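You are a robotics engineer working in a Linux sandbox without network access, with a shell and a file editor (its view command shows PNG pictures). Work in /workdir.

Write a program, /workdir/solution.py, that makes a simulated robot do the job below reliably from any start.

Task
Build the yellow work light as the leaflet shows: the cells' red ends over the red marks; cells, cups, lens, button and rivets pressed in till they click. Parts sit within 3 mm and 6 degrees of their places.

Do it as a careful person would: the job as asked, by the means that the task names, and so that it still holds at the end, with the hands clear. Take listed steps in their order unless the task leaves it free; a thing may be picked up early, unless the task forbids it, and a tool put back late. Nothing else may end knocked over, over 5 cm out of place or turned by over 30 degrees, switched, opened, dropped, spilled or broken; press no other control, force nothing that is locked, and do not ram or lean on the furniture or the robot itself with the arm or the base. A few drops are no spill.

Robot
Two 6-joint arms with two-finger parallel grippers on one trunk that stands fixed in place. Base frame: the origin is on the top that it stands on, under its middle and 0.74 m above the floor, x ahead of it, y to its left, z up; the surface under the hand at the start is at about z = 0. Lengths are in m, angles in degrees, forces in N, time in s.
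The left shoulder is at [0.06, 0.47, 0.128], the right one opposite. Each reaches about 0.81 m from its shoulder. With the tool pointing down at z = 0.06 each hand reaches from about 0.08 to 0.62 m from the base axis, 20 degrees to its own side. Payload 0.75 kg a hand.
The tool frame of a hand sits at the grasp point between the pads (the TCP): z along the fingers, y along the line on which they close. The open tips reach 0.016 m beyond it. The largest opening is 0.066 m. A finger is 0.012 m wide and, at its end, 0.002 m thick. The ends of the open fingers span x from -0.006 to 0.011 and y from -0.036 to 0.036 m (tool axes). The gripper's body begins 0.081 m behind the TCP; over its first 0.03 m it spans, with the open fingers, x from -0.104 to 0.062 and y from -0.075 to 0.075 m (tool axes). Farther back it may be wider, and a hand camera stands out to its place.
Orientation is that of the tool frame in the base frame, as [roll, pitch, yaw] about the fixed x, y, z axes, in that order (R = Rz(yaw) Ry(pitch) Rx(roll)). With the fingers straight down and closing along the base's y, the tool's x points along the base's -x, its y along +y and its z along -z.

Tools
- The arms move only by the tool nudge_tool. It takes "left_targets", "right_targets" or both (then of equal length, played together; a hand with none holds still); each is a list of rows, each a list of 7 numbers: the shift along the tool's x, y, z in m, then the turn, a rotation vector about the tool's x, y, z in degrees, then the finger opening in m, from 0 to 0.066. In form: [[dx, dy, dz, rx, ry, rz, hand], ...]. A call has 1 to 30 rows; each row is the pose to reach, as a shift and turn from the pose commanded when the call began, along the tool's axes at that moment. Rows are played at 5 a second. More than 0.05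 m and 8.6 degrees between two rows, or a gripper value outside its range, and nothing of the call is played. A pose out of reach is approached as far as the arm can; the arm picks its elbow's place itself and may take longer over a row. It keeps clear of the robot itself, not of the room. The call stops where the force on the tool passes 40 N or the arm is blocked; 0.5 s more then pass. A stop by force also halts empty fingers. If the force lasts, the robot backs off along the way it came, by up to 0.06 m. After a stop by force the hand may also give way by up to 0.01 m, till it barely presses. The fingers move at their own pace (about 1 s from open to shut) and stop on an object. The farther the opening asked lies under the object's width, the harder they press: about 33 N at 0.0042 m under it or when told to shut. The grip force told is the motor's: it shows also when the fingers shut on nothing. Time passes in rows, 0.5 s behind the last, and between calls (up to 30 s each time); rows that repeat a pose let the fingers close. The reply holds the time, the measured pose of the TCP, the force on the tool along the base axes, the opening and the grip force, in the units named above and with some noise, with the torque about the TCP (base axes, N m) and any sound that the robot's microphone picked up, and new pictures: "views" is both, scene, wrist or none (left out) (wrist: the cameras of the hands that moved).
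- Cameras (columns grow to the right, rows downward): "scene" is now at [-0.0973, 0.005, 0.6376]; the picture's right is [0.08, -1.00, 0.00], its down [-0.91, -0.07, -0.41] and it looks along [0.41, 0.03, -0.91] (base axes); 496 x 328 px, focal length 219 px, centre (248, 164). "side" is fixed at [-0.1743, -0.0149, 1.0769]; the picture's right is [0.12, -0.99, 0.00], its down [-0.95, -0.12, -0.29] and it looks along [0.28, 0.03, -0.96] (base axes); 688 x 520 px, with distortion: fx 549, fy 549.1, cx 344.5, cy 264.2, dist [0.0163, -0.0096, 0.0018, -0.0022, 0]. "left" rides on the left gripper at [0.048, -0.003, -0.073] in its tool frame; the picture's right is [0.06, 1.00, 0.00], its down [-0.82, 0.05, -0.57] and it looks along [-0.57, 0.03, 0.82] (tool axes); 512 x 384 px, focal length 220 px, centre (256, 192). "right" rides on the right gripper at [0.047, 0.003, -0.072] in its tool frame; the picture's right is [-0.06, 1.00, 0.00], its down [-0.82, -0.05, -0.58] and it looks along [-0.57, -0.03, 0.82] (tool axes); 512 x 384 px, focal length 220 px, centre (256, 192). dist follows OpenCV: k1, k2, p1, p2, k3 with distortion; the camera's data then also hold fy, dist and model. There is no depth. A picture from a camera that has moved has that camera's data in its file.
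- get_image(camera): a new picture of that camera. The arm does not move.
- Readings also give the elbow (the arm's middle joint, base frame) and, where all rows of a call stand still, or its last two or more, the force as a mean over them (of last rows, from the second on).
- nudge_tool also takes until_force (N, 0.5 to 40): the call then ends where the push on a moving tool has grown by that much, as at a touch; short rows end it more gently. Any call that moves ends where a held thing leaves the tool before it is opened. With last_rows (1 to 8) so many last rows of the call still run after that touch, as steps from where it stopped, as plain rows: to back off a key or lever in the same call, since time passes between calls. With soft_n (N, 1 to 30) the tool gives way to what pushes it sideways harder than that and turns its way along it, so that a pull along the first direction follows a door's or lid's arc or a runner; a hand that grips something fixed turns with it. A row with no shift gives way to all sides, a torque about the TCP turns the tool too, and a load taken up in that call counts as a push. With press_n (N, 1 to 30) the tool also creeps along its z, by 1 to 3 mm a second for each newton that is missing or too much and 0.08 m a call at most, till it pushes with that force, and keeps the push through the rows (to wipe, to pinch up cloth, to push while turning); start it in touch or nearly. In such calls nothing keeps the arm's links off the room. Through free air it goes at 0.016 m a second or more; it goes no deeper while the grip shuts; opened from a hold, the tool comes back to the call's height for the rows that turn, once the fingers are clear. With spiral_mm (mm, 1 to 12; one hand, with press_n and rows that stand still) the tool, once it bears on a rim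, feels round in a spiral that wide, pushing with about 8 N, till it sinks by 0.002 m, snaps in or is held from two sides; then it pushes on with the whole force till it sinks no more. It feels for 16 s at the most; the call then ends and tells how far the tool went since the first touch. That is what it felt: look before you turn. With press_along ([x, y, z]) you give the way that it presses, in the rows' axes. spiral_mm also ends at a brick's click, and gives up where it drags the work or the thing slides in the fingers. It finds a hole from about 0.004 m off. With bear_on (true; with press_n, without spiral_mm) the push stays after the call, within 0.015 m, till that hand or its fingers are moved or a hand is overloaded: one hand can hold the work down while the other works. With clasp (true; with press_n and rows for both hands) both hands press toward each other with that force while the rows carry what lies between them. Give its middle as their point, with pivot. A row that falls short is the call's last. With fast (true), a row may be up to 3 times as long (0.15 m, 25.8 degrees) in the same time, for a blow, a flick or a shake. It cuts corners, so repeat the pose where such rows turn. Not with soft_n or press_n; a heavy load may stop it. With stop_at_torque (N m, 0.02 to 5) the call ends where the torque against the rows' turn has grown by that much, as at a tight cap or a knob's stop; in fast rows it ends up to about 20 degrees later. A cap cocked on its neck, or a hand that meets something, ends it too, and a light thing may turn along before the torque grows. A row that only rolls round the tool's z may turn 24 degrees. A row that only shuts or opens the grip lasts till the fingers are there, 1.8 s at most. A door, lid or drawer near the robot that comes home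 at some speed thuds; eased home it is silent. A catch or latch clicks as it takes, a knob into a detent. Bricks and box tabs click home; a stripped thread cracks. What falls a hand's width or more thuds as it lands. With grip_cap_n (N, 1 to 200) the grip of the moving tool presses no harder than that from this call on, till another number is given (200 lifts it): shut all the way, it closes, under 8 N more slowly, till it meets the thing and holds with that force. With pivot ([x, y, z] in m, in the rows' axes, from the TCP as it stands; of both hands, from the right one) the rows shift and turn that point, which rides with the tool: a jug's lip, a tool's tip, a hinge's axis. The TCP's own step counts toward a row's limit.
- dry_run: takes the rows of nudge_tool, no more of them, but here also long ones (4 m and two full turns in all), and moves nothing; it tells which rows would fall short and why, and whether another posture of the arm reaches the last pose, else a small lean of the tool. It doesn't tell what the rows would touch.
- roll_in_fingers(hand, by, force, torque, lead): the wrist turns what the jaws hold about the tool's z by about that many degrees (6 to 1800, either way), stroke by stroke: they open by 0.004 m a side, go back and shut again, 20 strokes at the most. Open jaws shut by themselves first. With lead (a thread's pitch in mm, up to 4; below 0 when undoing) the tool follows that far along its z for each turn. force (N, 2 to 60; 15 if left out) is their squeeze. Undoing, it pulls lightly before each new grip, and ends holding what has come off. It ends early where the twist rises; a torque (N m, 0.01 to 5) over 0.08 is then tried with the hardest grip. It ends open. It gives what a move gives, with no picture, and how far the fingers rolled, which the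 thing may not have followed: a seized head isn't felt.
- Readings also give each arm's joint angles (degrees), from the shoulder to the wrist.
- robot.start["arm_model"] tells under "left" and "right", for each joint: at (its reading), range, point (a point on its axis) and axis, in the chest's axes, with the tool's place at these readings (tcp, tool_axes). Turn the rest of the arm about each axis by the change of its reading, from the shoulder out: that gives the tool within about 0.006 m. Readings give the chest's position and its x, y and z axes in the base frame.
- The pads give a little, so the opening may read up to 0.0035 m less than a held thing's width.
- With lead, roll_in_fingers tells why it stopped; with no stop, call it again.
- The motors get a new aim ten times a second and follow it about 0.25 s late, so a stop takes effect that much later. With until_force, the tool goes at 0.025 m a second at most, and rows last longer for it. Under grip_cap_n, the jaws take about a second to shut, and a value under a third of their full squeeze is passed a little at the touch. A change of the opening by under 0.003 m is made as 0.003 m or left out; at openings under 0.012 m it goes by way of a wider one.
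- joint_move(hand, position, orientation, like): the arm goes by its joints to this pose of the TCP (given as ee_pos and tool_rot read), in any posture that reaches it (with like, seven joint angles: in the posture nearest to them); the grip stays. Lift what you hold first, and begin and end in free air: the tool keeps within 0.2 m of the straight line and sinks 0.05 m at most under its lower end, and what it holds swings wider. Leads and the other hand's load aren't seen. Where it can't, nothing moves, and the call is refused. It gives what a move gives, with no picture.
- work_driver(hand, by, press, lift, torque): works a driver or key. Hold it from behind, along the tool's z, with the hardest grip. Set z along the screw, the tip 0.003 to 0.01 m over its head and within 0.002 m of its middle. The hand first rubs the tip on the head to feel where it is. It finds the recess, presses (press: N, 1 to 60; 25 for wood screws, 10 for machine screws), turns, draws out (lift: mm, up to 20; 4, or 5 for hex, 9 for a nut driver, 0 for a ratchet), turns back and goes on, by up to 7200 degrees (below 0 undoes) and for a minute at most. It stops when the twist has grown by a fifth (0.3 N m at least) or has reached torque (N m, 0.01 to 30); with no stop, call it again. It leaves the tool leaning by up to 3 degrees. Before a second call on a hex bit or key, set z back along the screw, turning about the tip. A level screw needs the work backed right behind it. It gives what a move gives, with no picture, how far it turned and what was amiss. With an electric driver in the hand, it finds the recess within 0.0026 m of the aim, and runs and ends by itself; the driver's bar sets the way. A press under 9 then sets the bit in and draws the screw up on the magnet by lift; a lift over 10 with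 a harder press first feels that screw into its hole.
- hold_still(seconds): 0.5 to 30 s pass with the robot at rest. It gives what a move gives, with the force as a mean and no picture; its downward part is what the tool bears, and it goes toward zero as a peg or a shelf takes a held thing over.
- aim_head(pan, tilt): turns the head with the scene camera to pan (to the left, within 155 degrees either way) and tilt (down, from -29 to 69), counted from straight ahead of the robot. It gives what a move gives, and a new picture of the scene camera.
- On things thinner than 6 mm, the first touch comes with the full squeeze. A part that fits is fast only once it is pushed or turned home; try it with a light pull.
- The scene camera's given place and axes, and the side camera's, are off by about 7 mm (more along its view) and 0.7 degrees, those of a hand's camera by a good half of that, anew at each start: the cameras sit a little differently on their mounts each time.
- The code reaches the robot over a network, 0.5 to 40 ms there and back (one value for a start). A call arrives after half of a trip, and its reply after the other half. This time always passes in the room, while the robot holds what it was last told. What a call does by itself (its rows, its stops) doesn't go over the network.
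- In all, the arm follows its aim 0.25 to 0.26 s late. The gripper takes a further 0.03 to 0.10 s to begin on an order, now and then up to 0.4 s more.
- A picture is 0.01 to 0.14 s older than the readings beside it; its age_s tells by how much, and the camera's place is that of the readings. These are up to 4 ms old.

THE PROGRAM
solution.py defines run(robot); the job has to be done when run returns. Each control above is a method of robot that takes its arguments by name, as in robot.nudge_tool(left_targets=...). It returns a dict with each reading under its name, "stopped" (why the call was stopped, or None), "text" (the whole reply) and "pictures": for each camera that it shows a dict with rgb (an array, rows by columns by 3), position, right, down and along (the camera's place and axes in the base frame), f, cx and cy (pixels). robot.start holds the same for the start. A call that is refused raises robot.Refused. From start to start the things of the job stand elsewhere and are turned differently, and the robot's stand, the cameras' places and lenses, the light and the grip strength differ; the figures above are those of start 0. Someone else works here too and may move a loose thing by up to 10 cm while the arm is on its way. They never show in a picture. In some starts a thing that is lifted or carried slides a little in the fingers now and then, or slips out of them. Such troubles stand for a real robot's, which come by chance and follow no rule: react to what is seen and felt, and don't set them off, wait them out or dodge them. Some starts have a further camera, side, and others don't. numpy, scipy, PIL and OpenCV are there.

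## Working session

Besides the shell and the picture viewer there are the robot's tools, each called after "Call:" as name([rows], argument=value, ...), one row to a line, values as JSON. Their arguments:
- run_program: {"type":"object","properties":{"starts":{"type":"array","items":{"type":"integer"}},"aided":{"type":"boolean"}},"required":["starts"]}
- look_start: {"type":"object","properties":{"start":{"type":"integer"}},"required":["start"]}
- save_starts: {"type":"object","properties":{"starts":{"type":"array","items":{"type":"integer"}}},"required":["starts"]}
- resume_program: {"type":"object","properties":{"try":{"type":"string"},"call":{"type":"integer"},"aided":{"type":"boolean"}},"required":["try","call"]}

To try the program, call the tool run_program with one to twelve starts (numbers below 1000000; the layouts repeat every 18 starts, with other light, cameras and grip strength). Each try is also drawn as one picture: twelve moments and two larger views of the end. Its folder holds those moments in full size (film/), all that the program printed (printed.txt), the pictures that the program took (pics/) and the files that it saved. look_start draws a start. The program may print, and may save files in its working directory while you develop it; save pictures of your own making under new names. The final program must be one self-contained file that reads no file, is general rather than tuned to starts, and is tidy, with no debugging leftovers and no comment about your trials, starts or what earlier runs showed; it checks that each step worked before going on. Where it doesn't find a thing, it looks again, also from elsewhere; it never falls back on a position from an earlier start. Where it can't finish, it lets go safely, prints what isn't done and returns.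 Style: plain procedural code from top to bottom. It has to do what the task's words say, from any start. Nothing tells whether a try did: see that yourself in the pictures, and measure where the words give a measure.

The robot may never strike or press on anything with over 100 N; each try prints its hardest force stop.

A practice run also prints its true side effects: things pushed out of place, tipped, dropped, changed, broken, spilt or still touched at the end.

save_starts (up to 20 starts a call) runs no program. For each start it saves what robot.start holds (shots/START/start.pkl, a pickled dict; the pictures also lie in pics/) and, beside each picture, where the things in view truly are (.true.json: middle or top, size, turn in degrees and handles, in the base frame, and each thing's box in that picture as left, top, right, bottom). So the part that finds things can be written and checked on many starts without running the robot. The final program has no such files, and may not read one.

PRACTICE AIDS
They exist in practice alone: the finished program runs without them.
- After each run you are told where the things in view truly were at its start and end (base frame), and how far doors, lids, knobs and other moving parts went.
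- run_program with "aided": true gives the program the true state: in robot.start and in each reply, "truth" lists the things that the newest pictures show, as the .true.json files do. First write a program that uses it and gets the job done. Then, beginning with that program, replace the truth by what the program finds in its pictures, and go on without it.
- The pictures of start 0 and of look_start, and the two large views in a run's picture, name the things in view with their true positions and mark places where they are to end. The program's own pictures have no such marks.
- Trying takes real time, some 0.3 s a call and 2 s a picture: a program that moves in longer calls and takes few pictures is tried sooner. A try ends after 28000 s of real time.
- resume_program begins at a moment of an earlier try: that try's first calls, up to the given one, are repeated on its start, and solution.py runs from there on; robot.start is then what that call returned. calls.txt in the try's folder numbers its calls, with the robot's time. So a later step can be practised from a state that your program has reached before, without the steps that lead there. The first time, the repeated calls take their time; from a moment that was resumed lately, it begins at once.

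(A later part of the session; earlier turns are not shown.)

```bash
cd /workdir && ls && wc -l src/* && cat src/10_geom.py src/20_shapes.py src/25_parts.py src/27_job.py
```

```text
exp
pics
runs
shots
solution.py
src
start0
tools
v
   65 src/10_geom.py
   75 src/20_shapes.py
   58 src/25_parts.py
   49 src/27_job.py
  228 src/30_vision.py
   46 src/35_fingers.py
  125 src/40_arms.py
   77 src/45_room.py
  147 src/47_moves.py
  183 src/50_survey.py
  243 src/60_look.py
  130 src/70_plan.py
  309 src/80_work.py
   21 src/90_run.py
 1756 total
from itertools import chain, islice

import cv2
import numpy as np
from scipy.optimize import least_squares
from scipy.spatial.transform import Rotation

# Lengths are in mm and angles in degrees, except where they meet the robot's own calls.
# A pose is a 4 x 4 matrix; a step is a shift and a rotation vector in a pose's own axes.

RAD = np.pi / 180


def shift(x=0.0, y=0.0, z=0.0):
    pose = np.eye(4)
    pose[:3, 3] = x, y, z
    return pose


def turn(x=0.0, y=0.0, z=0.0):
    pose = np.eye(4)
    pose[:3, :3] = cv2.Rodrigues(np.array([x, y, z], float) * RAD)[0]
    return pose


def inv(pose):
    back = np.eye(4)
    back[:3, :3] = pose[:3, :3].T
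    back[:3, 3] = -pose[:3, :3].T @ pose[:3, 3]
    return back


def apply(pose, points):
    return np.asarray(points, float) @ pose[:3, :3].T + pose[:3, 3]


def stepped(pose, step):
    return pose @ shift(*step[:3]) @ turn(*step[3:])


def step_between(a, b):
    between = inv(a) @ b
    return np.r_[between[:3, 3], Rotation.from_matrix(between[:3, :3]).as_rotvec(degrees=True)]


def flat(x, y, yaw, z=0.0):
    return shift(x, y, z) @ turn(z=yaw)


def heading(vector):
    return np.arctan2(vector[1], vector[0]) / RAD


def wrap(angle):
    return (angle + 180) % 360 - 180


def unit(vectors):
    return vectors / np.maximum(np.linalg.norm(vectors, axis=-1, keepdims=True), 1e-9)


def ramp(values, low, high):
    return np.clip((values - low) / (high - low), 0, 1)


# ---------------------------------------------------------------------------------------------
# The parts' shapes, as boxes and upright cones
# ---------------------------------------------------------------------------------------------

# Each surface's colour beside the mat's: the middle and spread of the logarithms of its
# brightness, of red over blue, and of green over both.
COLOURS = {
    "mat": ((-0.25, 0.01, 0.0), (0.33, 0.06, 0.035)),
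    "yellow": ((-0.25, 1.35, 0.38), (0.45, 0.45, 0.16)),
    "bore": ((-1.45, 2.1, 0.62), (0.4, 0.55, 0.25)),
    "red": ((-0.6, 1.1, -0.36), (0.4, 0.4, 0.15)),
    "orange": ((-0.5, 1.55, 0.0), (0.4, 0.4, 0.12)),
    "green": ((-0.45, -0.1, 0.38), (0.45, 0.2, 0.15)),
    "board": ((-0.7, -0.15, 0.3), (0.4, 0.2, 0.13)),
    "white": ((0.22, 0.22, -0.01), (0.25, 0.08, 0.04)),
    "grey": ((0.0, 0.2, 0.0), (0.25, 0.07, 0.04)),
    "black": ((-0.9, 0.18, -0.01), (0.35, 0.1, 0.05)),
    "hole": ((-1.8, 0.12, 0.0), (0.45, 0.2, 0.08)),
    "blue": ((-0.3, -0.4, -0.07), (0.3, 0.2, 0.06)),
    "lens": ((0.2, 0.12, 0.0), (0.15, 0.06, 0.04)),
    "chrome": ((0.0, 0.2, 0.0), (0.7, 0.08, 0.04)),
    "amber": ((0.08, 0.8, 0.23), (0.25, 0.3, 0.12)),
}
SURFACES = list(COLOURS)


def box(x0, x1, y0, y1, z0, z1, surface, edges=True):
    return "box", (min(x0, x1), min(y0, y1), z0, max(x0, x1), max(y0, y1), z1), surface, edges


def cone(x, y, z0, z1, r0, r1, surface, edges=True):
    return "cone", (x, y, z0, z1, r0, r1), surface, edges


def spot(x, y, z, radius, surface):
    return cone(x, y, z, z + 0.02, radius, radius, surface)


def along_line(a, b, spacing):
    a, b = np.array(a, float), np.array(b, float)
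    count = max(1, int(np.linalg.norm(b - a) / spacing))
    points = a + np.outer((np.arange(count) + 0.5) / count, b - a)
    return np.c_[points, np.tile(unit(b - a), (count, 1))]


def shape(solids, spacing):
    """Gathers solids into arrays, with points and directions along their sharp edges."""
    edges = []
    for kind, size, _, _ in (solid for solid in solids if solid[3]):
        if kind == "box":
            x0, y0, z0, x1, y1, z1 = size
            ring = [(x0, y0), (x1, y0), (x1, y1), (x0, y1)]
            for a, b in zip(ring, ring[1:] + ring[:1]):
                edges.append(along_line((*a, z1), (*b, z1), spacing))
                if z1 - z0 > 0.3:
                    edges += [along_line((*a, z0), (*b, z0), spacing), along_line((*a, z0), (*a, z1), spacing)]
        else:
            x, y, z0, z1, r0, r1 = size
            for z, r in [(z1, r1), (z0, r0)][:1 + (z1 - z0 > 0.3)]:
                a = np.linspace(0, 2 * np.pi, max(14, int(2 * np.pi * r / spacing)), endpoint=False)
                edges.append(np.c_[x + r * np.cos(a), y + r * np.sin(a), z + 0 * a, -np.sin(a), np.cos(a), 0 * a])
    boxes, cones = ([solid for solid in solids if solid[0] == kind] for kind in ("box", "cone"))
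    edges = np.vstack(edges)
    return {
        "boxes": np.array([solid[1] for solid in boxes], np.float32).reshape(-1, 6),
        "cones": np.array([solid[1] for solid in cones], float).reshape(-1, 6),
        "low": np.min([size[:3] if kind == "box" else (size[0] - max(size[4:]), size[1] - max(size[4:]), size[2])
                       for kind, size, _, _ in solids], axis=0),
        "high": np.max([size[3:] if kind == "box" else (size[0] + max(size[4:]), size[1] + max(size[4:]), size[3])
                        for kind, size, _, _ in solids], axis=0),
        "flanks": [solid[1] for solid in cones if solid[3] and solid[1][3] - solid[1][2] > 2],
        "surfaces": np.array([SURFACES.index(solid[2]) for solid in boxes + cones]),
        "edges": edges,
        "spacing": spacing,
    }


SIDES = (-1, 1)
CORNERS = [(96 * i, 19 * j) for i in SIDES for j in SIDES]
LAMPS = (-51, -17, 17, 51)


def back_solids():
    solids = [box(-105, 105, -28, 28, 0, 3.2, "yellow")]
    for side in SIDES:
        solids += [box(-105, 105, 25 * side, 28 * side, 0, 13.7, "yellow"),
                   box(102 * side, 105 * side, -28, 28, 0, 13.7, "yellow"),
                   box(64, 84, 11.5 * side, 18.5 * side, 3, 20.5, "yellow")]
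        solids += [cone(x, 17 * side, 3, 24.5, 4, 4, "yellow") for x in (-83, 49)]
        solids += [box(x - 2, x + 2, 9.3 * side, 12 * side, 3, 14, "yellow", False) for x in (-83, -35, -10, 38)]
        for x in (-41.6, 31.2):
            solids += [box(x - a, x + a, 18 * side - b, 18 * side + b, 3, 3.24, "white", False) for a, b in ((4, 1), (1, 4))]
    for x, y in CORNERS:
        solids += [cone(x, y, 3, 42.3, 5.1, 5.1, "yellow"), cone(x, y, 42.3, 44.3, 5.1, 4.4, "yellow"), spot(x, y, 44.3, 3.1, "bore")]
    solids += [cone(x, 17, 24.5, 31.4, 2.5, 2.5, "yellow") for x in (-83, 49)]
    solids += [box(x, x + 21, -24.5, 24.5, 3.2, 3.22, "red") for x in (-47, 26)]
    solids += [box(x, x + 2.2, -7, 7, 3, 18, "red", False) for x in (-26, 47)]
    solids += [box(x, x + 3, -7, 7, 3, 18, "yellow", False) for x in (-95, -22)]
    return solids


def strip_solids():
    solids = [box(-72, 72, -24, 24, 8, 8.8, "white"), box(-56, 56, 19, 23, 8.8, 8.82, "blue")]
    solids += [spot(66 * side, 17, 8.8, 2.9, "black") for side in SIDES]
    for x in LAMPS:
        solids += [cone(x, 0, 8.8, 12.3, 5, 4, "white", False), spot(x, 0, 12.35, 2.5, "amber")]
    return solids


def stand_solids():
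    solids = [box(-90, 90, -40, 40, 0, 6, "grey")]
    for side in SIDES:
        for x in (30, 70):
            solids += [cone(x, 21.3 * side, 6, 21, 7.3, 7.3, "grey"), spot(x, 21.3 * side, 21, 2.8, "hole")]
        solids += [box(x - 1.5, x + 1.5, 22.5 * side, 25.5 * side, 6, 11, "grey", False) for x in (-80.5, -58, -30.5, -8)]
    return solids


SOLIDS = {
    "stand": stand_solids(),
    "back": back_solids(),
    "cell": [cone(0, 0, -32.5, 21.3, 9, 9, "green"), cone(0, 0, 21.3, 32.5, 9, 9, "red")],
    "switch": [box(-14, 14, -20, 20, 0, 2, "board"), box(-8, 8, -8, 8, 2, 18, "black"), cone(0, 0, 18, 23.2, 3, 3, "white")]
    + [box(8 * side, 12.4 * side, -5, 5, 2, 4, "chrome", False) for side in SIDES],
    "strip": strip_solids(),
    "cup": [cone(0, 0, 0, 7, 7, 15, "mat", False), cone(0, 0, 7, 15.9, 15, 15, "mat", False), spot(0, 0, 16, 15, "chrome")],
    "front": [box(-105, 105, -28, 28, 0, 34, "black"), box(-86, 52, -16, 16, 34, 34.02, "hole"), spot(74, 0, 34, 8.5, "hole")]
    + [spot(x, y, 34, 2.8, "hole") for x, y in CORNERS],
    "lens": [box(-71, 71, -17.9, 17.9, 3, 11, "lens")],
    "button": [cone(0, 0, 0, 17, 8, 8, "orange")],
    "rivet": [cone(0, 0, 0, 1.5, 0.8, 2.5, "white"), cone(0, 0, 1.5, 14, 2.5, 2.5, "white"), cone(0, 0, 14, 23, 6.1, 6.1, "white")],
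}
SHAPES = {kind: shape(solids, 1.2 if kind in ("switch", "cup", "button", "rivet") else 2.5) for kind, solids in SOLIDS.items()}


# How each part is gripped as it lies: its width, the height at which the pads bear, the height of
# the fingertips, the places along it, and the step between the ways round.
GRIPS = {kind: dict(zip(("width", "contact", "low", "alongs", "spin"), grip)) for kind, grip in {
    "back": (56, 10, 4, (0, -20, 20, -40, 40), 180),
    "cell": (18, 9, 4, (0, -6, 6, -12, 12), 180),
    "switch": (16, 13, 7, (0,), 90),
    "strip": (48, 8, 3, (0, -18, 18, -36, 36), 180),
    "cup": (30, 13, 7.5, (0,), 15),
    "front": (56, 27, 19, (0, -20, 20, -40, 40), 180),
    "lens": (36, 8, 4.5, (0, -18, 18, -36, 36), 180),
    "button": (16, 14, 10.5, (0,), 15),
    "rivet": (12.2, 6.1, 1.8, (0,), 180),
}.items()}

# How each part goes in. The heights over its seat: where it first meets its guides, where it is
# surely between them, and down to which the fingers take it. Then the step between equal ways
# round, and whether it clicks.
FITS = {kind: dict(zip(("entry", "snug", "release", "spin", "clicks"), fit)) for kind, fit in {
    "cell": (14.3, 9, 0, 360, True),
    "switch": (3.7, 1.8, 0, 180, False),
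    "strip": (6.5, 2, 0, 360, False),
    "cup": (3.5, 2, 0, 15, True),
    "front": (30.6, 2.5, 0, 360, False),
    "lens": (3, 2, 0, 180, True),
    "button": (8, 5, 0, 15, True),
    "rivet": (14, 8, 4, 15, True),
}.items()}

# The leaflet's steps, with each part's seat in the axes of the light's back.
STEPS = ([("cell", shift(x, 0, 13) @ turn(y=90)) for x in (-59, 14)]
         + [("switch", shift(74, 0, 21.8)), ("strip", shift(-17, 0, 18.7))]
         + [("cup", shift(x - 17, 0, 27.5)) for x in LAMPS]
         + [("front", shift(0, 0, 13.7)), ("lens", shift(-17, 0, 44.7)), ("button", shift(74, 0, 40))]
         + [("rivet", shift(x, y, 33.7)) for x, y in CORNERS])


class Trouble(Exception):
    """A step did not go as it should."""


def lying(kind):
    """A part's pose as it lies on the table, from level axes under the place where it is gripped."""
    return {"cell": shift(z=9) @ turn(y=90), "rivet": shift(18.5, 0, 6.1) @ turn(y=-90)}.get(kind, np.eye(4))


def footing(thing):
    return thing["pose"] @ inv(lying(thing["kind"]))
```

```bash
cd /workdir && cat src/30_vision.py src/35_fingers.py
```

```text
# ---------------------------------------------------------------------------------------------
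# Fitting shapes to pictures
# ---------------------------------------------------------------------------------------------

def colour_features(rgb):
    """Brightness and two colour ratios of every pixel, counted from the blue mat's."""
    r, g, b = np.log(rgb + 8).transpose(2, 0, 1)
    features = np.dstack([(r + g + b) / 3, r - b, g - (r + b) / 2])
    some = features[::4, ::4].reshape(-1, 3)
    light = some[(some[:, 0] > np.percentile(some[:, 0], 90) - 0.9) & (abs(some[:, 2]) < 0.15)]
    some = light if len(light) > 50 else some
    mat = np.percentile(some, 8, axis=0)
    for _ in range(3):
        mat = np.median(some[np.argsort(abs(some[:, 1] - mat[1]))[:max(20, (abs(some[:, 1] - mat[1]) < 0.07).sum())]], axis=0)
    return features - mat


def make_view(picture, pose):
    rgb = cv2.GaussianBlur(np.asarray(picture["rgb"], np.float32), (0, 0), 0.7)
    return {
        "rgb": rgb,
        "features": colour_features(rgb),
        "pose": pose,
        "f": picture["f"],
        "centre": np.array([picture["cx"], picture["cy"]]) - 0.5,
        "open": np.ones(rgb.shape[:2], np.float32),
        "maps": {},
    }


def project(view, points):
    """Pixels of points given in the camera's axes."""
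    return view["centre"] + view["f"] * points[..., :2] / np.maximum(points[..., 2:], 1.0)


def rays(view, pixels):
    pixels = np.asarray(pixels, float)
    return np.concatenate([(pixels - view["centre"]) / view["f"], np.ones(pixels.shape[:-1] + (1,))], axis=-1)


def sample(image, pixels):
    spots = np.ascontiguousarray(pixels, np.float32).reshape(len(pixels), -1, 2)
    return cv2.remap(image, spots, None, cv2.INTER_LINEAR).reshape(pixels.shape[:-1] + image.shape[2:])


def likeness(view, surface):
    if surface not in view["maps"]:
        middle, spread = np.float32(COLOURS[SURFACES[surface]])
        off = (view["features"] - middle) / spread
        view["maps"][surface] = (1 + np.einsum("ijk,ijk->ij", off, off) / 6) ** -4.5
    return view["maps"][surface]


def glitter(view):
    """Chrome has no colour of its own; it shows as a patch full of small edges."""
    slope = np.hypot(*np.gradient(view["features"][..., 0]))
    grain = np.percentile(slope, 35)
    busy = ramp(slope, 3 * grain + 0.01, 5 * grain + 0.035)
    return cv2.morphologyEx(np.float32(busy), cv2.MORPH_CLOSE, cv2.getStructuringElement(cv2.MORPH_ELLIPSE, (9, 9)))


def share(view, inner, outer):
    """For each pixel, how surely it shows the surface `inner` rather than `outer` or a stranger."""
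    if (inner, outer) not in view["maps"]:
        own = likeness(view, inner)
        own = own / (own + likeness(view, outer) + 0.004)
        view["maps"][inner, outer] = (own + glitter(view)) / 2 if SURFACES[inner] == "chrome" else own
    return view["maps"][inner, outer]


def cast(solid, origin, directions):
    """Where rays first meet a shape: their lengths and the surfaces that they meet."""
    d = np.where(abs(directions) < 1e-9, 1e-9, directions)
    boxes, slow = solid["boxes"], np.float32(1 / d)
    enter, leave = np.float32(0), np.float32(np.inf)
    for axis in range(3):
        a = np.float32(boxes[:, axis] - origin[axis]) * slow[:, axis, None]
        b = np.float32(boxes[:, axis + 3] - origin[axis]) * slow[:, axis, None]
        enter, leave = np.maximum(enter, np.minimum(a, b)), np.minimum(leave, np.maximum(a, b))
    x, y, z0, z1, r0, r1 = solid["cones"].T
    dx, dy, dz = d[:, :1], d[:, 1:2], d[:, 2:]
    x, y, slope = origin[0] - x, origin[1] - y, (r1 - r0) / (z1 - z0)
    r = r0 + slope * (origin[2] - z0)
    a, b, c = dx * dx + dy * dy - (slope * dz) ** 2, x * dx + y * dy - r * slope * dz, x * x + y * y - r * r
    low, high = (z0 - origin[2]) / dz, (z1 - origin[2]) / dz
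    first, last = np.minimum(low, high), np.maximum(low, high)
    with np.errstate(invalid="ignore", divide="ignore"):
        flank = (-b - np.sqrt(b * b - a * c)) / a
        flank = np.where((flank >= first) & (flank <= last), flank, np.inf)
    cones = np.where((a * first + 2 * b) * first + c <= 0, first, flank)
    lengths = np.c_[np.where(enter <= leave, enter, np.inf), np.where(cones > 0, cones, np.inf)]
    nearest = lengths.argmin(axis=1)
    return lengths[np.arange(len(d)), nearest], solid["surfaces"][nearest]


def render(view, bodies, pixels):
    """The depth, the surface and the body's number that the camera would see at these pixels."""
    directions = rays(view, pixels)
    depth, surface, owner = np.full(len(pixels), np.inf), np.zeros(len(pixels), int), np.full(len(pixels), -1)
    for number, (solid, pose) in enumerate(bodies):
        eye = inv(pose) @ view["pose"]
        lengths, surfaces = cast(solid, eye[:3, 3], directions @ eye[:3, :3].T)
        nearer = lengths < depth
        depth[nearer], surface[nearer], owner[nearer] = lengths[nearer], surfaces[nearer], number
    return depth, surface, owner


def image_normals(view, seen, edges):
    pixels = project(view, apply(seen, edges[:, :3]))
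    ahead = project(view, apply(seen, edges[:, :3] + 0.1 * edges[:, 3:])) - pixels
    return pixels, unit(ahead)[:, ::-1] * (1, -1), np.linalg.norm(ahead, axis=1) * 10


def outline(view, solid, pose, others=()):
    """The shape's visible edges between two surfaces; each one's normal leads from `inner` to `outer`."""
    if "inner" in solid:
        return solid
    seen = inv(view["pose"]) @ pose
    eye = inv(seen)[:3, 3]
    edges = [solid["edges"]]
    for x, y, z0, z1, r0, r1 in solid["flanks"]:
        radius, distance = r0 + (r1 - r0) * (eye[2] - z0) / (z1 - z0), np.hypot(eye[0] - x, eye[1] - y)
        for side in (-1, 1) if distance > abs(radius) + 0.5 else ():
            a = np.arctan2(eye[1] - y, eye[0] - x) + side * np.arccos(radius / distance)
            ends = [(x + r * np.cos(a), y + r * np.sin(a), z) for r, z in ((r0, z0), (r1, z1))]
            edges.append(along_line(*ends, solid["spacing"]))
    edges = np.vstack(edges)
    pixels, normals, stretch = image_normals(view, seen, edges)
    depth = apply(seen, edges[:, :3])[:, 2]
    keep = (depth > 20) & (sample(view["open"], pixels) > 0.99)
    edges, pixels, normals, stretch, depth = (a[keep] for a in (edges, pixels, normals, stretch, depth)) if keep.any() else (
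        a[:1] for a in (edges, pixels, normals, stretch, depth))
    bodies = [(solid, pose), *others]
    (near_a, face_a, own_a), (near_b, face_b, own_b) = (render(view, bodies, pixels + s * normals) for s in (-0.25, 0.25))
    flip = (own_a != 0) | ((own_b == 0) & (face_a == 0))
    edges[flip, 3:] *= -1
    normals[flip] *= -1
    inner, outer = np.where(flip, face_b, face_a), np.where(flip, face_a, face_b)
    keep = keep.any() & (inner != outer) & (np.maximum(near_a, near_b) > depth - 1.5) & ((own_a == 0) | (own_b == 0))
    edges, pixels, normals, stretch, inner, outer = (a[keep] for a in (edges, pixels, normals, stretch, inner, outer))
    wide = (render(view, bodies, pixels - 2 * normals)[1] == inner) & (render(view, bodies, pixels + 2 * normals)[1] == outer)
    weight = np.minimum(stretch * solid["spacing"] / 3, 1)
    return {"edges": edges[wide], "inner": inner[wide], "outer": outer[wide], "weight": weight[wide]}


def shares(view, lines, pixels):
    values = np.zeros(pixels.shape[:-1], np.float32)
    for inner, outer in set(zip(lines["inner"], lines["outer"])):
        chosen = (lines["inner"] == inner) & (lines["outer"] == outer)
        values[chosen] = sample(share(view, inner, outer), pixels[chosen])
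    return values


def find_edges(view, lines, pixels, normals, reach):
    """Looks along each normal for an edge of the right colours: its offset and how sure it is."""
    offsets = np.arange(-2 * round(reach) - 5, 2 * round(reach) + 6) / 2
    spots = pixels[:, None] + offsets[None, :, None] * normals[:, None]
    sideways = normals[:, None, ::-1] * (1, -1)
    profile = sum(sample(view["rgb"], spots + s * sideways) for s in (-1, 0, 1)) / 3
    slope = np.linalg.norm(profile[:, 2:] - profile[:, :-2], axis=2)[:, 3:-3]
    inside, clear = shares(view, lines, spots), sample(view["open"], spots)
    contrast = np.maximum(inside[:, :-10] - inside[:, 10:], 0) * clear[:, :-10] * clear[:, 10:]
    before, here, after = slope[:, :-2], slope[:, 1:-1], slope[:, 2:]
    sure = np.sqrt(contrast) * (here >= before) * (here > after) * here / (here + 6)
    best = (sure * (0.2 + here / (here.max(axis=1, keepdims=True) + 1e-6)) * np.exp(-(offsets[5:-5] / reach) ** 2)).argmax(axis=1)
    before, here, after, sure = (a[np.arange(len(best)), best] for a in (before, here, after, sure))
    fraction = np.clip((after - before) / (2 * (2 * here - before - after) + 1e-6), -0.5, 0.5)
    return offsets[5:-5][best] + fraction / 2, sure


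def edge_slopes(view, seen, points, normals):
    """How far each edge moves along its normal for a small step of the body."""
    at = apply(seen, points)
    pull = np.c_[normals, -(normals * at[:, :2]).sum(axis=1) / at[:, 2]] * view["f"] / at[:, 2:] @ seen[:3, :3]
    return np.c_[pull, np.cross(points, pull) * RAD]


def belief(pose, spread, axes=None):
    """A pose with its certainty, from the spreads of its six freedoms along `axes` (the base's if none)."""
    into = np.kron(np.eye(2), (pose if axes is None else inv(axes) @ pose)[:3, :3]) / np.array(spread, float)[:, None]
    return pose, into.T @ into


def refine(view, solid, pose, prior, others=(), reaches=(6, 4, 2.5, 2)):
    """Draws a shape's edges onto the picture's, held by a prior belief."""
    result = {"pose": pose, "score": 0.0, "count": 0.0, "certainty": np.zeros((6, 6))}
    for number, reach in enumerate(reaches):
        if number in (0, len(reaches) // 2):
            lines = outline(view, solid, pose, others)
        if len(lines["edges"]) < 6:
            return dict(result, score=0.0)
        points, seen = lines["edges"][:, :3], inv(view["pose"]) @ pose
        pixels, normals, _ = image_normals(view, seen, lines["edges"])
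        offsets, sure = find_edges(view, lines, pixels, normals, reach)
        found = pixels + offsets[:, None] * normals
        for scale in (reach / 2, reach / 3, reach / 4):
            seen = inv(view["pose"]) @ pose
            miss = ((found - project(view, apply(seen, points))) * normals).sum(axis=1)
            weight = lines["weight"] * sure / (1 + (miss / scale) ** 2) ** 2
            slopes = edge_slopes(view, seen, points, normals)
            certainty = slopes.T @ (slopes * weight[:, None])
            pose = stepped(pose, np.linalg.solve(certainty + prior[1], slopes.T @ (weight * miss)
                                                 + prior[1] @ step_between(pose, prior[0])))
        count = (lines["weight"] * np.minimum(2 * sure, 1) * np.exp(-(miss / 1.2) ** 2)).sum()
        result = {"pose": pose, "score": count / lines["weight"].sum(), "count": count, "certainty": certainty,
                  "lines": lines, "found": found, "normals": normals, "miss": miss, "weight": weight}
    return result


def slide(view, solid, pose, radius, others=()):
    """Slides a shape's outline over the picture by up to `radius` pixels: the best match and its pose."""
    lines = outline(view, solid, pose, others)
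    if len(lines["edges"]) < 6:
        return 0.0, pose
    lines = {key: value[::len(value) // 200 + 1] for key, value in lines.items()}
    pixels, normals, _ = image_normals(view, inv(view["pose"]) @ pose, lines["edges"])
    steps = np.arange(-(radius // 2), radius // 2 + 1) * 2.0
    grid = np.stack(np.meshgrid(steps, steps), axis=-1).reshape(-1, 2)
    spots = [np.float32(pixels + s * normals)[:, None] + np.float32(grid) for s in (-2, 2)]
    match = (shares(view, lines, spots[0]) - shares(view, lines, spots[1])) * sample(view["open"], spots[1])
    score = lines["weight"] @ match / (lines["weight"].sum() + 5) * (1 - 0.1 * (grid ** 2).sum(axis=1) / (radius + 1) ** 2)
    middle = pixels.mean(axis=0)
    old, new = (view["pose"][:3, :3] @ rays(view, p) for p in (middle, middle + grid[score.argmax()]))
    depth = apply(inv(view["pose"]) @ pose, lines["edges"][:, :3])[:, 2].mean()
    level = old[2] / new[2] if max(old[2], new[2]) < -0.4 else 1.0
    return score.max(), shift(*((new * level - old) * depth)) @ pose




# ---------------------------------------------------------------------------------------------
# The fingers as a hand's camera sees them
# ---------------------------------------------------------------------------------------------

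# Points of a finger in the tool's axes, with y counted outward from the finger's gripping face.
FINGER_EDGES = np.array([[(14.4, 13.7, -12.6), (8.8, 2.3, 14.5)], [(7.0, 0.0, 16.35), (0.0, 0.0, 16.2)],
                         [(-2.3, 0.2, 13.8), (-23.6, 6.1, -45.2)]])
FINGER_HULLS = (
    [(8.5, 0, 16.3), (8.5, 1.6, 16.1), (-1.5, 0, 16.1), (20, 25, -40), (20, 5, -40), (-28, 7, -57), (-28, 40, -57)],
    [(x, y, z) for x, z in ((20, -38), (24, -42), (25.5, -47), (25, -54), (17, -60)) for y in (7, 34)],
    [(x, y, z) for x, z in ((17, -60), (-28, -57), (-45, -75), (0, -70)) for y in (8, 60)],
)
TIP = shift(3.5, 0, 16)


def finger_points(points, side, opening):
    return np.asarray(points, float) * (1, side, 1) + (0, side * opening / 2, 0)


def finger_lines(opening):
    edges = np.vstack([along_line(*finger_points(ends, side, opening)[::-side], 1.5)
                       for side in (-1, 1) for ends in FINGER_EDGES])
    count = len(edges)
    return {"edges": edges, "inner": np.full(count, SURFACES.index("black")), "outer": np.zeros(count, int),
            "weight": np.ones(count)}


def fit_mount(picture, nominal, opening):
    """Finds from the fingers' outline where the camera truly sits on its hand."""
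    view, lines = make_view(picture, nominal), finger_lines(opening)
    prior = belief(np.eye(4), (6, 6, 6, 0.3, 0.3, 0.3))
    fits = [refine(view, lines, shift(x, y, z), prior, reaches=(14, 8, 5, 3, 2, 2))
            for x in (-7, 0, 7) for y in (-7, 0, 7) for z in (-7, 0, 7)]
    best = max(fits, key=lambda fit: fit["score"])
    return best["score"], inv(best["pose"]) @ nominal


def hide_fingers(view, mount, opening):
    hidden = np.zeros(view["open"].shape, np.uint8)
    for side in (-1, 1):
        for hull in FINGER_HULLS:
            pixels = project(view, apply(inv(mount), finger_points(hull, side, opening)))
            cv2.fillConvexPoly(hidden, cv2.convexHull(np.round(np.clip(pixels, -5000, 5000)).astype(np.int32)), 1)
    view["open"] = np.float32(1 - cv2.dilate(hidden, np.ones((5, 5), np.uint8)))
```

```bash
cd /workdir && cat src/40_arms.py src/45_room.py src/47_moves.py
```

```text
# ---------------------------------------------------------------------------------------------
# The arms
# ---------------------------------------------------------------------------------------------

SHOULDERS = {"left": np.array([60, 470, 128.1]), "right": np.array([60, -470, 128.1])}
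UPPER_ARM, ELBOW_OFFSET, FOREARM, WRIST_TO_TCP = 300.0, 59.55, 300.0, 199.8
LOWEST = np.array([-170, -98, 30, -170, 12, -172])
HIGHEST = np.array([170, 67, 174, 170, 123, 172])

# Friction holds a joint while its aim stays in a band SLACK wide, whose middle lies SAG beyond the
# joint's angle. It rests at the band's edge after a RUN_UP, and about LAG short after a move down.
# Under load it yields by GIVE degrees for each N m.
SLACK = np.array([0.3, 1.5, 0.7, 0.24, 0.4, 0.34])
SAG = np.array([0.0, -0.35, -0.05, 0.0, 0.05, 0.0])
RUN_UP = np.array([0.3, 0.7, 0.3, -0.6, -0.3, 0.5])
LAG = np.array([0.0, 0.4, 0.3, 0.0, -0.15, 0.0])
GIVE = 1 / np.array([3.0, 5.8, 6.0, 1.4, 1.4, 0.7])


def forward(hand, q):
    """The tool's pose for the angles of waist, shoulder, elbow, forearm, wrist and hand."""
    return (shift(*SHOULDERS[hand]) @ turn(z=q[0]) @ turn(y=q[1]) @ shift(ELBOW_OFFSET, 0, UPPER_ARM) @ turn(y=q[2])
            @ shift(z=FOREARM) @ turn(z=q[3]) @ turn(y=q[4]) @ turn(z=q[5]) @ shift(z=WRIST_TO_TCP))


def inverse(hand, pose):
    wrist = pose[:3, 3] - WRIST_TO_TCP * pose[:3, 2] - SHOULDERS[hand]
    upper, bend = np.hypot(UPPER_ARM, ELBOW_OFFSET), np.arctan2(ELBOW_OFFSET, UPPER_ARM)
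    knee = np.arccos(np.clip((wrist @ wrist - upper ** 2 - FOREARM ** 2) / (2 * upper * FOREARM), -1, 1))
    shoulder = (np.arctan2(np.hypot(*wrist[:2]), wrist[2]) - bend
                - np.arctan2(FOREARM * np.sin(knee), upper + FOREARM * np.cos(knee)))
    arm = np.array([heading(wrist), shoulder / RAD, (knee + bend) / RAD])
    rest = (turn(z=arm[0]) @ turn(y=arm[1] + arm[2])).T @ pose
    return np.r_[arm, heading(rest[:2, 2]), np.arccos(np.clip(rest[2, 2], -1, 1)) / RAD, heading(rest[2, :2] * (-1, 1))]


def joints_for(arm, pose):
    """The motors' angles that truly bring the tool to a pose."""
    return inverse(arm["hand"], pose) - arm["offsets"]


def in_range(q, margin=0.0):
    return bool(np.all(q > LOWEST + margin) and np.all(q < HIGHEST - margin))


def tool(arm):
    return forward(arm["hand"], arm["joints"] + arm["offsets"])


def read_pose(reply, hand):
    pose = shift(*np.array(reply[hand + "_ee_pos"]) * 1000)
    pose[:3, :3] = Rotation.from_euler("xyz", reply[hand + "_tool_rot"], degrees=True).as_matrix()
    return pose


def given_pose(picture):
    pose = shift(*np.array(picture["position"]) * 1000)
    pose[:3, :3] = Rotation.from_matrix(np.array([picture["right"], picture["down"], picture["along"]]).T).as_matrix()
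    return pose


def call(job, control, **details):
    """Works one of the robot's controls and takes in its readings."""
    try:
        reply = getattr(job["robot"], control)(**details)
    except job["robot"].Refused as refusal:
        raise Trouble(refusal)
    take_readings(job, reply)
    return reply


def take_readings(job, reply):
    job["clicks"] += any(sound in str(reply.get("heard")) for sound in ("snap", "click"))
    for hand, arm in job["arms"].items():
        arm["joints"] = inverse(hand, read_pose(reply, hand))
        arm["posture"] = reply[hand + "_joint angles"]
        arm["elbow"] = np.array(reply[hand + "_elbow"]) * 1000
        arm["opening"] = reply[hand + "_opening"] * 1000
        arm["force"] = np.array(reply.get(hand + "_mean force", reply[hand + "_force"]))


def rows_for(arm, aims):
    start = forward(arm["hand"], arm["aim"])
    steps = [step_between(start, forward(arm["hand"], aim)) for aim in aims]
    return {arm["hand"] + "_targets": [[*(step[:3] / 1000).tolist(), *step[3:].tolist(), arm["grip"] / 1000] for step in steps]}


def row_lengths(hand, way):
    """The steps along a way of joint angles, as shares of the longest row."""
    poses = [forward(hand, q) for q in way]
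    steps = np.array([step_between(a, b) for a, b in zip(poses, poses[1:])])
    return np.maximum(np.linalg.norm(steps[:, :3], axis=1) / 44, np.linalg.norm(steps[:, 3:], axis=1) / 7.6)


def play(job, arm, aims, **options):
    """Sends the arm through aims for its joints, one to a row, till the last or till it is stopped."""
    way = [arm["aim"], *aims]
    aims = np.vstack([np.linspace(a, b, int(length / 1.08) + 2)[1:] for a, b, length in zip(way, aims, row_lengths(arm["hand"], way))])
    for part in np.array_split(aims, -(-len(aims) // 22)):
        reply = call(job, "nudge_tool", **rows_for(arm, part), **options)
        arm["aim"] = part[-1]
        if reply["stopped"]:
            arm.update(aim=arm["joints"], adrift=True)
            break
    return reply


def reset_aim(job, arm):
    """Gives the motors a known aim, since all rows count from it."""
    pose = forward(arm["hand"], arm["joints"])
    arm.update(aim=arm["joints"], adrift=False)
    call(job, "joint_move", hand=arm["hand"], position=(pose[:3, 3] / 1000).tolist(), like=list(arm["posture"]),
         orientation=Rotation.from_matrix(pose[:3, :3]).as_euler("xyz", degrees=True).tolist())


def glide(hand, way, easing=0.4, pace=1.0):
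    """Spaces rows along a way of joint angles, so that the arm starts and ends gently."""
    way = np.vstack([np.linspace(a, b, int(abs(b - a).max() / 4) + 2)[:-1] for a, b in zip(way, way[1:])] + [way[-1]])
    lengths = np.r_[0, np.cumsum(row_lengths(hand, way))]
    marks = [0.0]
    while len(marks) == 1 or marks[-1] < lengths[-1]:
        marks.append(marks[-1] + min(pace, 0.4 + marks[-1], easing * (lengths[-1] - marks[-1] + easing / 8)))
    return list(np.array([np.interp(marks[1:], lengths, joint) for joint in way.T]).T)


# ---------------------------------------------------------------------------------------------
# Keeping clear of things
# ---------------------------------------------------------------------------------------------

FINGER = np.array([(x, y, 16.2 - depth) for depth in (0, 3, 6, 10, 14, 19, 25, 32, 40, 50, 62, 76)
                   for x in np.linspace(-1.5 - 0.36 * depth, 8.5 + 0.21 * depth, 3 + depth // 20)
                   for y in np.linspace(0.1 * depth, 1.6 + 0.42 * depth, 2 + depth // 30)])
BODY = np.array([(x, y, -81) for x in np.linspace(-104, 62, 11) for y in np.linspace(-75, 75, 10)]
                + [(x, y, -111) for x in (-104, -20, 62) for y in (-75, -25, 25, 75)]
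                + [(x, y, z) for x, z in ((48, -72), (65, -60), (78, -79), (65, -100)) for y in (-24, -8, 8, 24)]
                + [(x, y, z) for x in (-45, 45) for y in (-45, 45) for z in (-160, -230)])

# The robot's mast and arm bases, and the table beyond the work area on the right.
FIXTURES = [shape([cone(0, 0, 0, 20, 55, 55, "black")] + [cone(-0.3 * z, 0, z, z + 30, 36, 36, "black") for z in range(0, 400, 30)], 50),
            shape([box(-200, 900, -900, -570, 0, 120, "mat")], 500)]
FIXTURES += [shape([cone(x, y, 0, 25, 108, 108, "black"), cone(x, y, 25, 170, 65, 65, "black")], 50) for x, y, _ in SHOULDERS.values()]
LEAFLET, LEAFLET_LEAN = shape([box(0, 100, -212, 212, 0, 300, "white")], 500), turn(y=28)
WALL = shape([box(185, 300, -900, 900, 0, 900, "white")], 500)
ROUGH = 15


def hand_points(opening):
    return np.vstack([BODY] + [finger_points(FINGER, side, opening) for side in SIDES])


def skin(kind):
    solid = SHAPES[kind]
    return np.vstack([solid["edges"][::3, :3], np.linspace((0, 0, solid["low"][2]), (0, 0, solid["high"][2]), 5)])


def corners(solid, margin=0):
    low, high = solid["low"] - margin, solid["high"] + margin
    return np.array([(x, y, z) for x in (low[0], high[0]) for y in (low[1], high[1]) for z in (low[2], high[2])])


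def obstacles(job, *left_out):
    """What is in the way: each shape, the pose that leads into its axes, and how far off it may be."""
    found = [(solid, np.eye(4), 0) for solid in FIXTURES]
    found += [(LEAFLET, inv(job["leaflet"] @ LEAFLET_LEAN), 8), (WALL, inv(job["leaflet"]), 8)]
    return found + [(shape_of(thing), inv(thing["pose"]), 0 if thing["sure"] else ROUGH) for thing in job["things"]
                    if not any(thing is other for other in left_out)]


def shape_of(thing):
    return thing.get("shape") or SHAPES[thing["kind"]]


def distances(solid, points):
    """How far points lie outside a shape; below zero inside it."""
    x, y, z0, z1, r0, r1 = solid["cones"].T
    beside = np.hypot(points[:, :1] - x, points[:, 1:2] - y) - np.maximum(r0, r1)
    above = np.maximum(z0 - points[:, 2:], points[:, 2:] - z1)
    gaps = np.concatenate([np.dstack([beside, above, np.full_like(above, -99)]),
                           np.maximum(solid["boxes"][:, :3] - points[:, None], points[:, None] - solid["boxes"][:, 3:])], axis=1)
    return (np.linalg.norm(np.maximum(gaps, 0), axis=2) + np.minimum(gaps.max(axis=2), 0)).min(axis=1)


def clearance(things, points, enough):
    """The least gap between the points and the obstacles, up to `enough`."""
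    least = enough
    for solid, into, doubt in things:
        local, reach = apply(into, points), max(least, 0) + doubt
        near = np.all((local > solid["low"] - reach) & (local < solid["high"] + reach), axis=1)
        if near.any():
            least = min(least, distances(solid, local[near]).min() - doubt)
    return least


def ground_gaps(obstacle, points):
    """How far points lie from the ground that an obstacle takes up."""
    solid, into, _ = obstacle
    local = apply(into, points)
    if len(solid["cones"]) and not len(solid["boxes"]):
        return distances(solid, local.reshape(-1, 3)).reshape(points.shape[:-1])
    return np.linalg.norm(np.maximum(np.maximum(solid["low"] - local, local - solid["high"]), 0), axis=-1)


# ---------------------------------------------------------------------------------------------
# Moving the hands
# ---------------------------------------------------------------------------------------------

def raised(pose, height):
    return shift(z=height) @ pose


def moving_points(arm):
    points = hand_points(max(arm["opening"], arm["grip"]))
    return np.vstack([points, apply(arm["hold"], skin(arm["held"]["kind"]))]) if arm["held"] else points


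def free_move(job, arm, aims):
    """Plays rows through free air."""
    reply = play(job, arm, aims)
    if reply["stopped"]:
        raise Trouble(reply["stopped"])
    arm["adrift"] |= bool(np.any(abs(arm["aim"] - arm["joints"] - SAG) > SLACK / 2 + 0.9))


def within_reach(arm, pose):
    """Draws a pose toward the shoulder as far as it takes to keep the elbow bent."""
    inward = unit((SHOULDERS[arm["hand"]] - apply(pose, (0, 0, -WRIST_TO_TCP))) * (1, 1, 0))
    for _ in range(30):
        if joints_for(arm, pose)[2] > LOWEST[2] + 1:
            break
        pose = shift(*3 * inward) @ pose
    return pose


def route(arm, start, goal, points, level, bow):
    """Poses across the table, swung about the shoulder and bowed aside, with the lowest point above `level`."""
    ends = [within_reach(arm, raised(pose, max(0, level - apply(pose, points)[:, 2].min()))) for pose in (start, goal)]
    first, last = (joints_for(arm, pose) for pose in ends)
    lows = [apply(pose, points)[:, 2].min() for pose in ends]
    count = int(max((np.linalg.norm(goal[:3, 3] - start[:3, 3]) + np.linalg.norm(bow)) / 18, abs(last - first).max() / 10)) + 3
    poses = []
    for part in np.linspace(0, 1, count):
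        pose = forward(arm["hand"], first + (last - first) * part + arm["offsets"])
        lift = np.interp(part, (0, 1), lows) - apply(pose, points)[:, 2].min()
        poses.append(within_reach(arm, shift(*np.multiply(bow, np.sin(np.pi * part)), lift) @ pose))
    return poses


def find_route(job, arm, goal, margin):
    """The lowest clear way to above the goal, as aims for the joints, or None."""
    start, points, around = tool(arm), moving_points(arm), obstacles(job, arm["held"])
    margin = min([margin] + [clearance(around, apply(raised(pose, 150), points), margin + 1) - 1 for pose in (start, goal)])
    bows = [(0, 0)] + [(size * np.cos(a), size * np.sin(a)) for size in (50, 110) for a in np.arange(4) * np.pi / 2]
    for bow in bows:
        for level in (12, 30, 45, 58, 72, 100, 150) if bow == (0, 0) else (72, 130):
            poses = route(arm, start, raised(goal, 10), points, max(level, margin), bow)
            way = [joints_for(arm, within_reach(arm, raised(pose, 10))) + LAG for pose in poses]
            if all(in_range(q, -2) for q in way) and abs(np.diff(way, axis=0)).max() < 40 and clearance(
                    around, np.vstack([apply(pose, points) for pose in poses[1:-1]]), margin) >= margin:
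                return way
    return None


def travel(job, arm, goal, margin=10, easing=0.4):
    """Goes up, across, and straight down to the goal."""
    if arm["adrift"]:
        rise(job, arm, 15)
        reset_aim(job, arm)
    way = find_route(job, arm, goal, margin)
    if way is None:
        raise Trouble("no clear way")
    arm.update(sag=SAG, trim=LAG)
    descent = plumb_line(arm, forward(arm["hand"], way[-1] + arm["offsets"] - LAG), goal)
    free_move(job, arm, glide(arm["hand"], [arm["aim"], way[0]], 0.8) + glide(arm["hand"], way, 0.7)
              + glide(arm["hand"], [way[-1]] + descent[1:], easing))
    check_hold(arm)


def plumb_line(arm, top, goal):
    """Aims for coming straight down to the goal from the height of `top`."""
    height = top[2, 3] - goal[2, 3]
    return [joints_for(arm, within_reach(arm, raised(goal, z))) + arm["trim"] for z in np.linspace(height, 0, int(abs(height) / 10) + 2)]


def run_up(job, arm, goal):
    """Backs every joint off and brings it slowly onto a pose in free air, learning how far short it stays."""
    end = joints_for(arm, goal)
    descent = end - joints_for(arm, within_reach(arm, raised(goal, 7)))
    sides = np.sign(descent + RUN_UP / 5)
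    run, aim = descent + sides * abs(RUN_UP), end + arm["sag"] + sides * SLACK / 2
    free_move(job, arm, [aim - run - sides * SLACK] * 2 + [aim - run * part for part in (1, 0.72, 0.46, 0.25, 0.1, 0.02, 0)])
    arm["sag"] = arm["sag"] + (0.9 if arm["sag"] is SAG else 0.6) * (end - arm["joints"])
    arm["trim"] = arm["sag"] + sides * SLACK / 2


def align(job, arm, goal, point, tolerance):
    """Comes onto a pose again and again, till a point of the tool is right over its place."""
    for attempt in range(4):
        miss = apply(tool(arm), point) - apply(goal, point)
        twist = np.linalg.norm(step_between(goal, tool(arm))[3:])
        if max(np.linalg.norm(miss[:2]), abs(miss[2]) / 4, twist * 1.4) < tolerance * (1 + 0.2 * attempt):
            break
        run_up(job, arm, goal)


def height_over(arm, goal):
    return tool(arm)[2, 3] - goal[2, 3]


def sink(job, arm, goal):
    """Goes straight down to the goal in short steps, for as long as the tool follows."""
    lag, clicks = 0.0, job["clicks"]
    while height_over(arm, goal) > 0.8:
        before = height_over(arm, goal)
        level = max(before - 6, 0) - lag
        start, end = arm["aim"], joints_for(arm, within_reach(arm, raised(goal, level))) + arm["trim"]
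        reply = play(job, arm, [start + (end - start) * part for part in (0.4, 0.72, 0.92, 1)])
        lag = np.clip(0.7 * (height_over(arm, goal) - level), -1, 1.5)
        if reply["stopped"] or job["clicks"] > clicks or before - height_over(arm, goal) < 0.8:
            break


def rise(job, arm, height):
    """Goes straight up from where the tool is, each joint first taking up its slack."""
    here = tool(arm)
    line = np.array([joints_for(arm, within_reach(arm, raised(here, z))) for z in np.linspace(0, height, int(height / 10) + 2)])
    line += SAG + SLACK / 2 * np.clip((line[1] - line[0]) / 0.2, -1, 1)
    free_move(job, arm, [line[0]] + glide(arm["hand"], line, 0.8, 0.5))


def set_grip(job, arm, opening):
    arm["grip"] = float(np.clip(opening, 0, 66))
    play(job, arm, [arm["aim"]] * 2)


def holding(arm):
    return abs(arm["opening"] + 1.5 - GRIPS[arm["held"]["kind"]]["width"]) < 4.5


def check_hold(arm):
    if arm["held"] and not holding(arm):
        raise Trouble("the %s is not in the fingers" % arm["held"]["kind"])


def park(job, arm):
    home = shift(290, 1.06 * SHOULDERS[arm["hand"]][1], 260) @ turn(y=180)
    if np.linalg.norm(tool(arm)[:3, 3] - home[:3, 3]) > 40:
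        travel(job, arm, home, easing=0.8)
```

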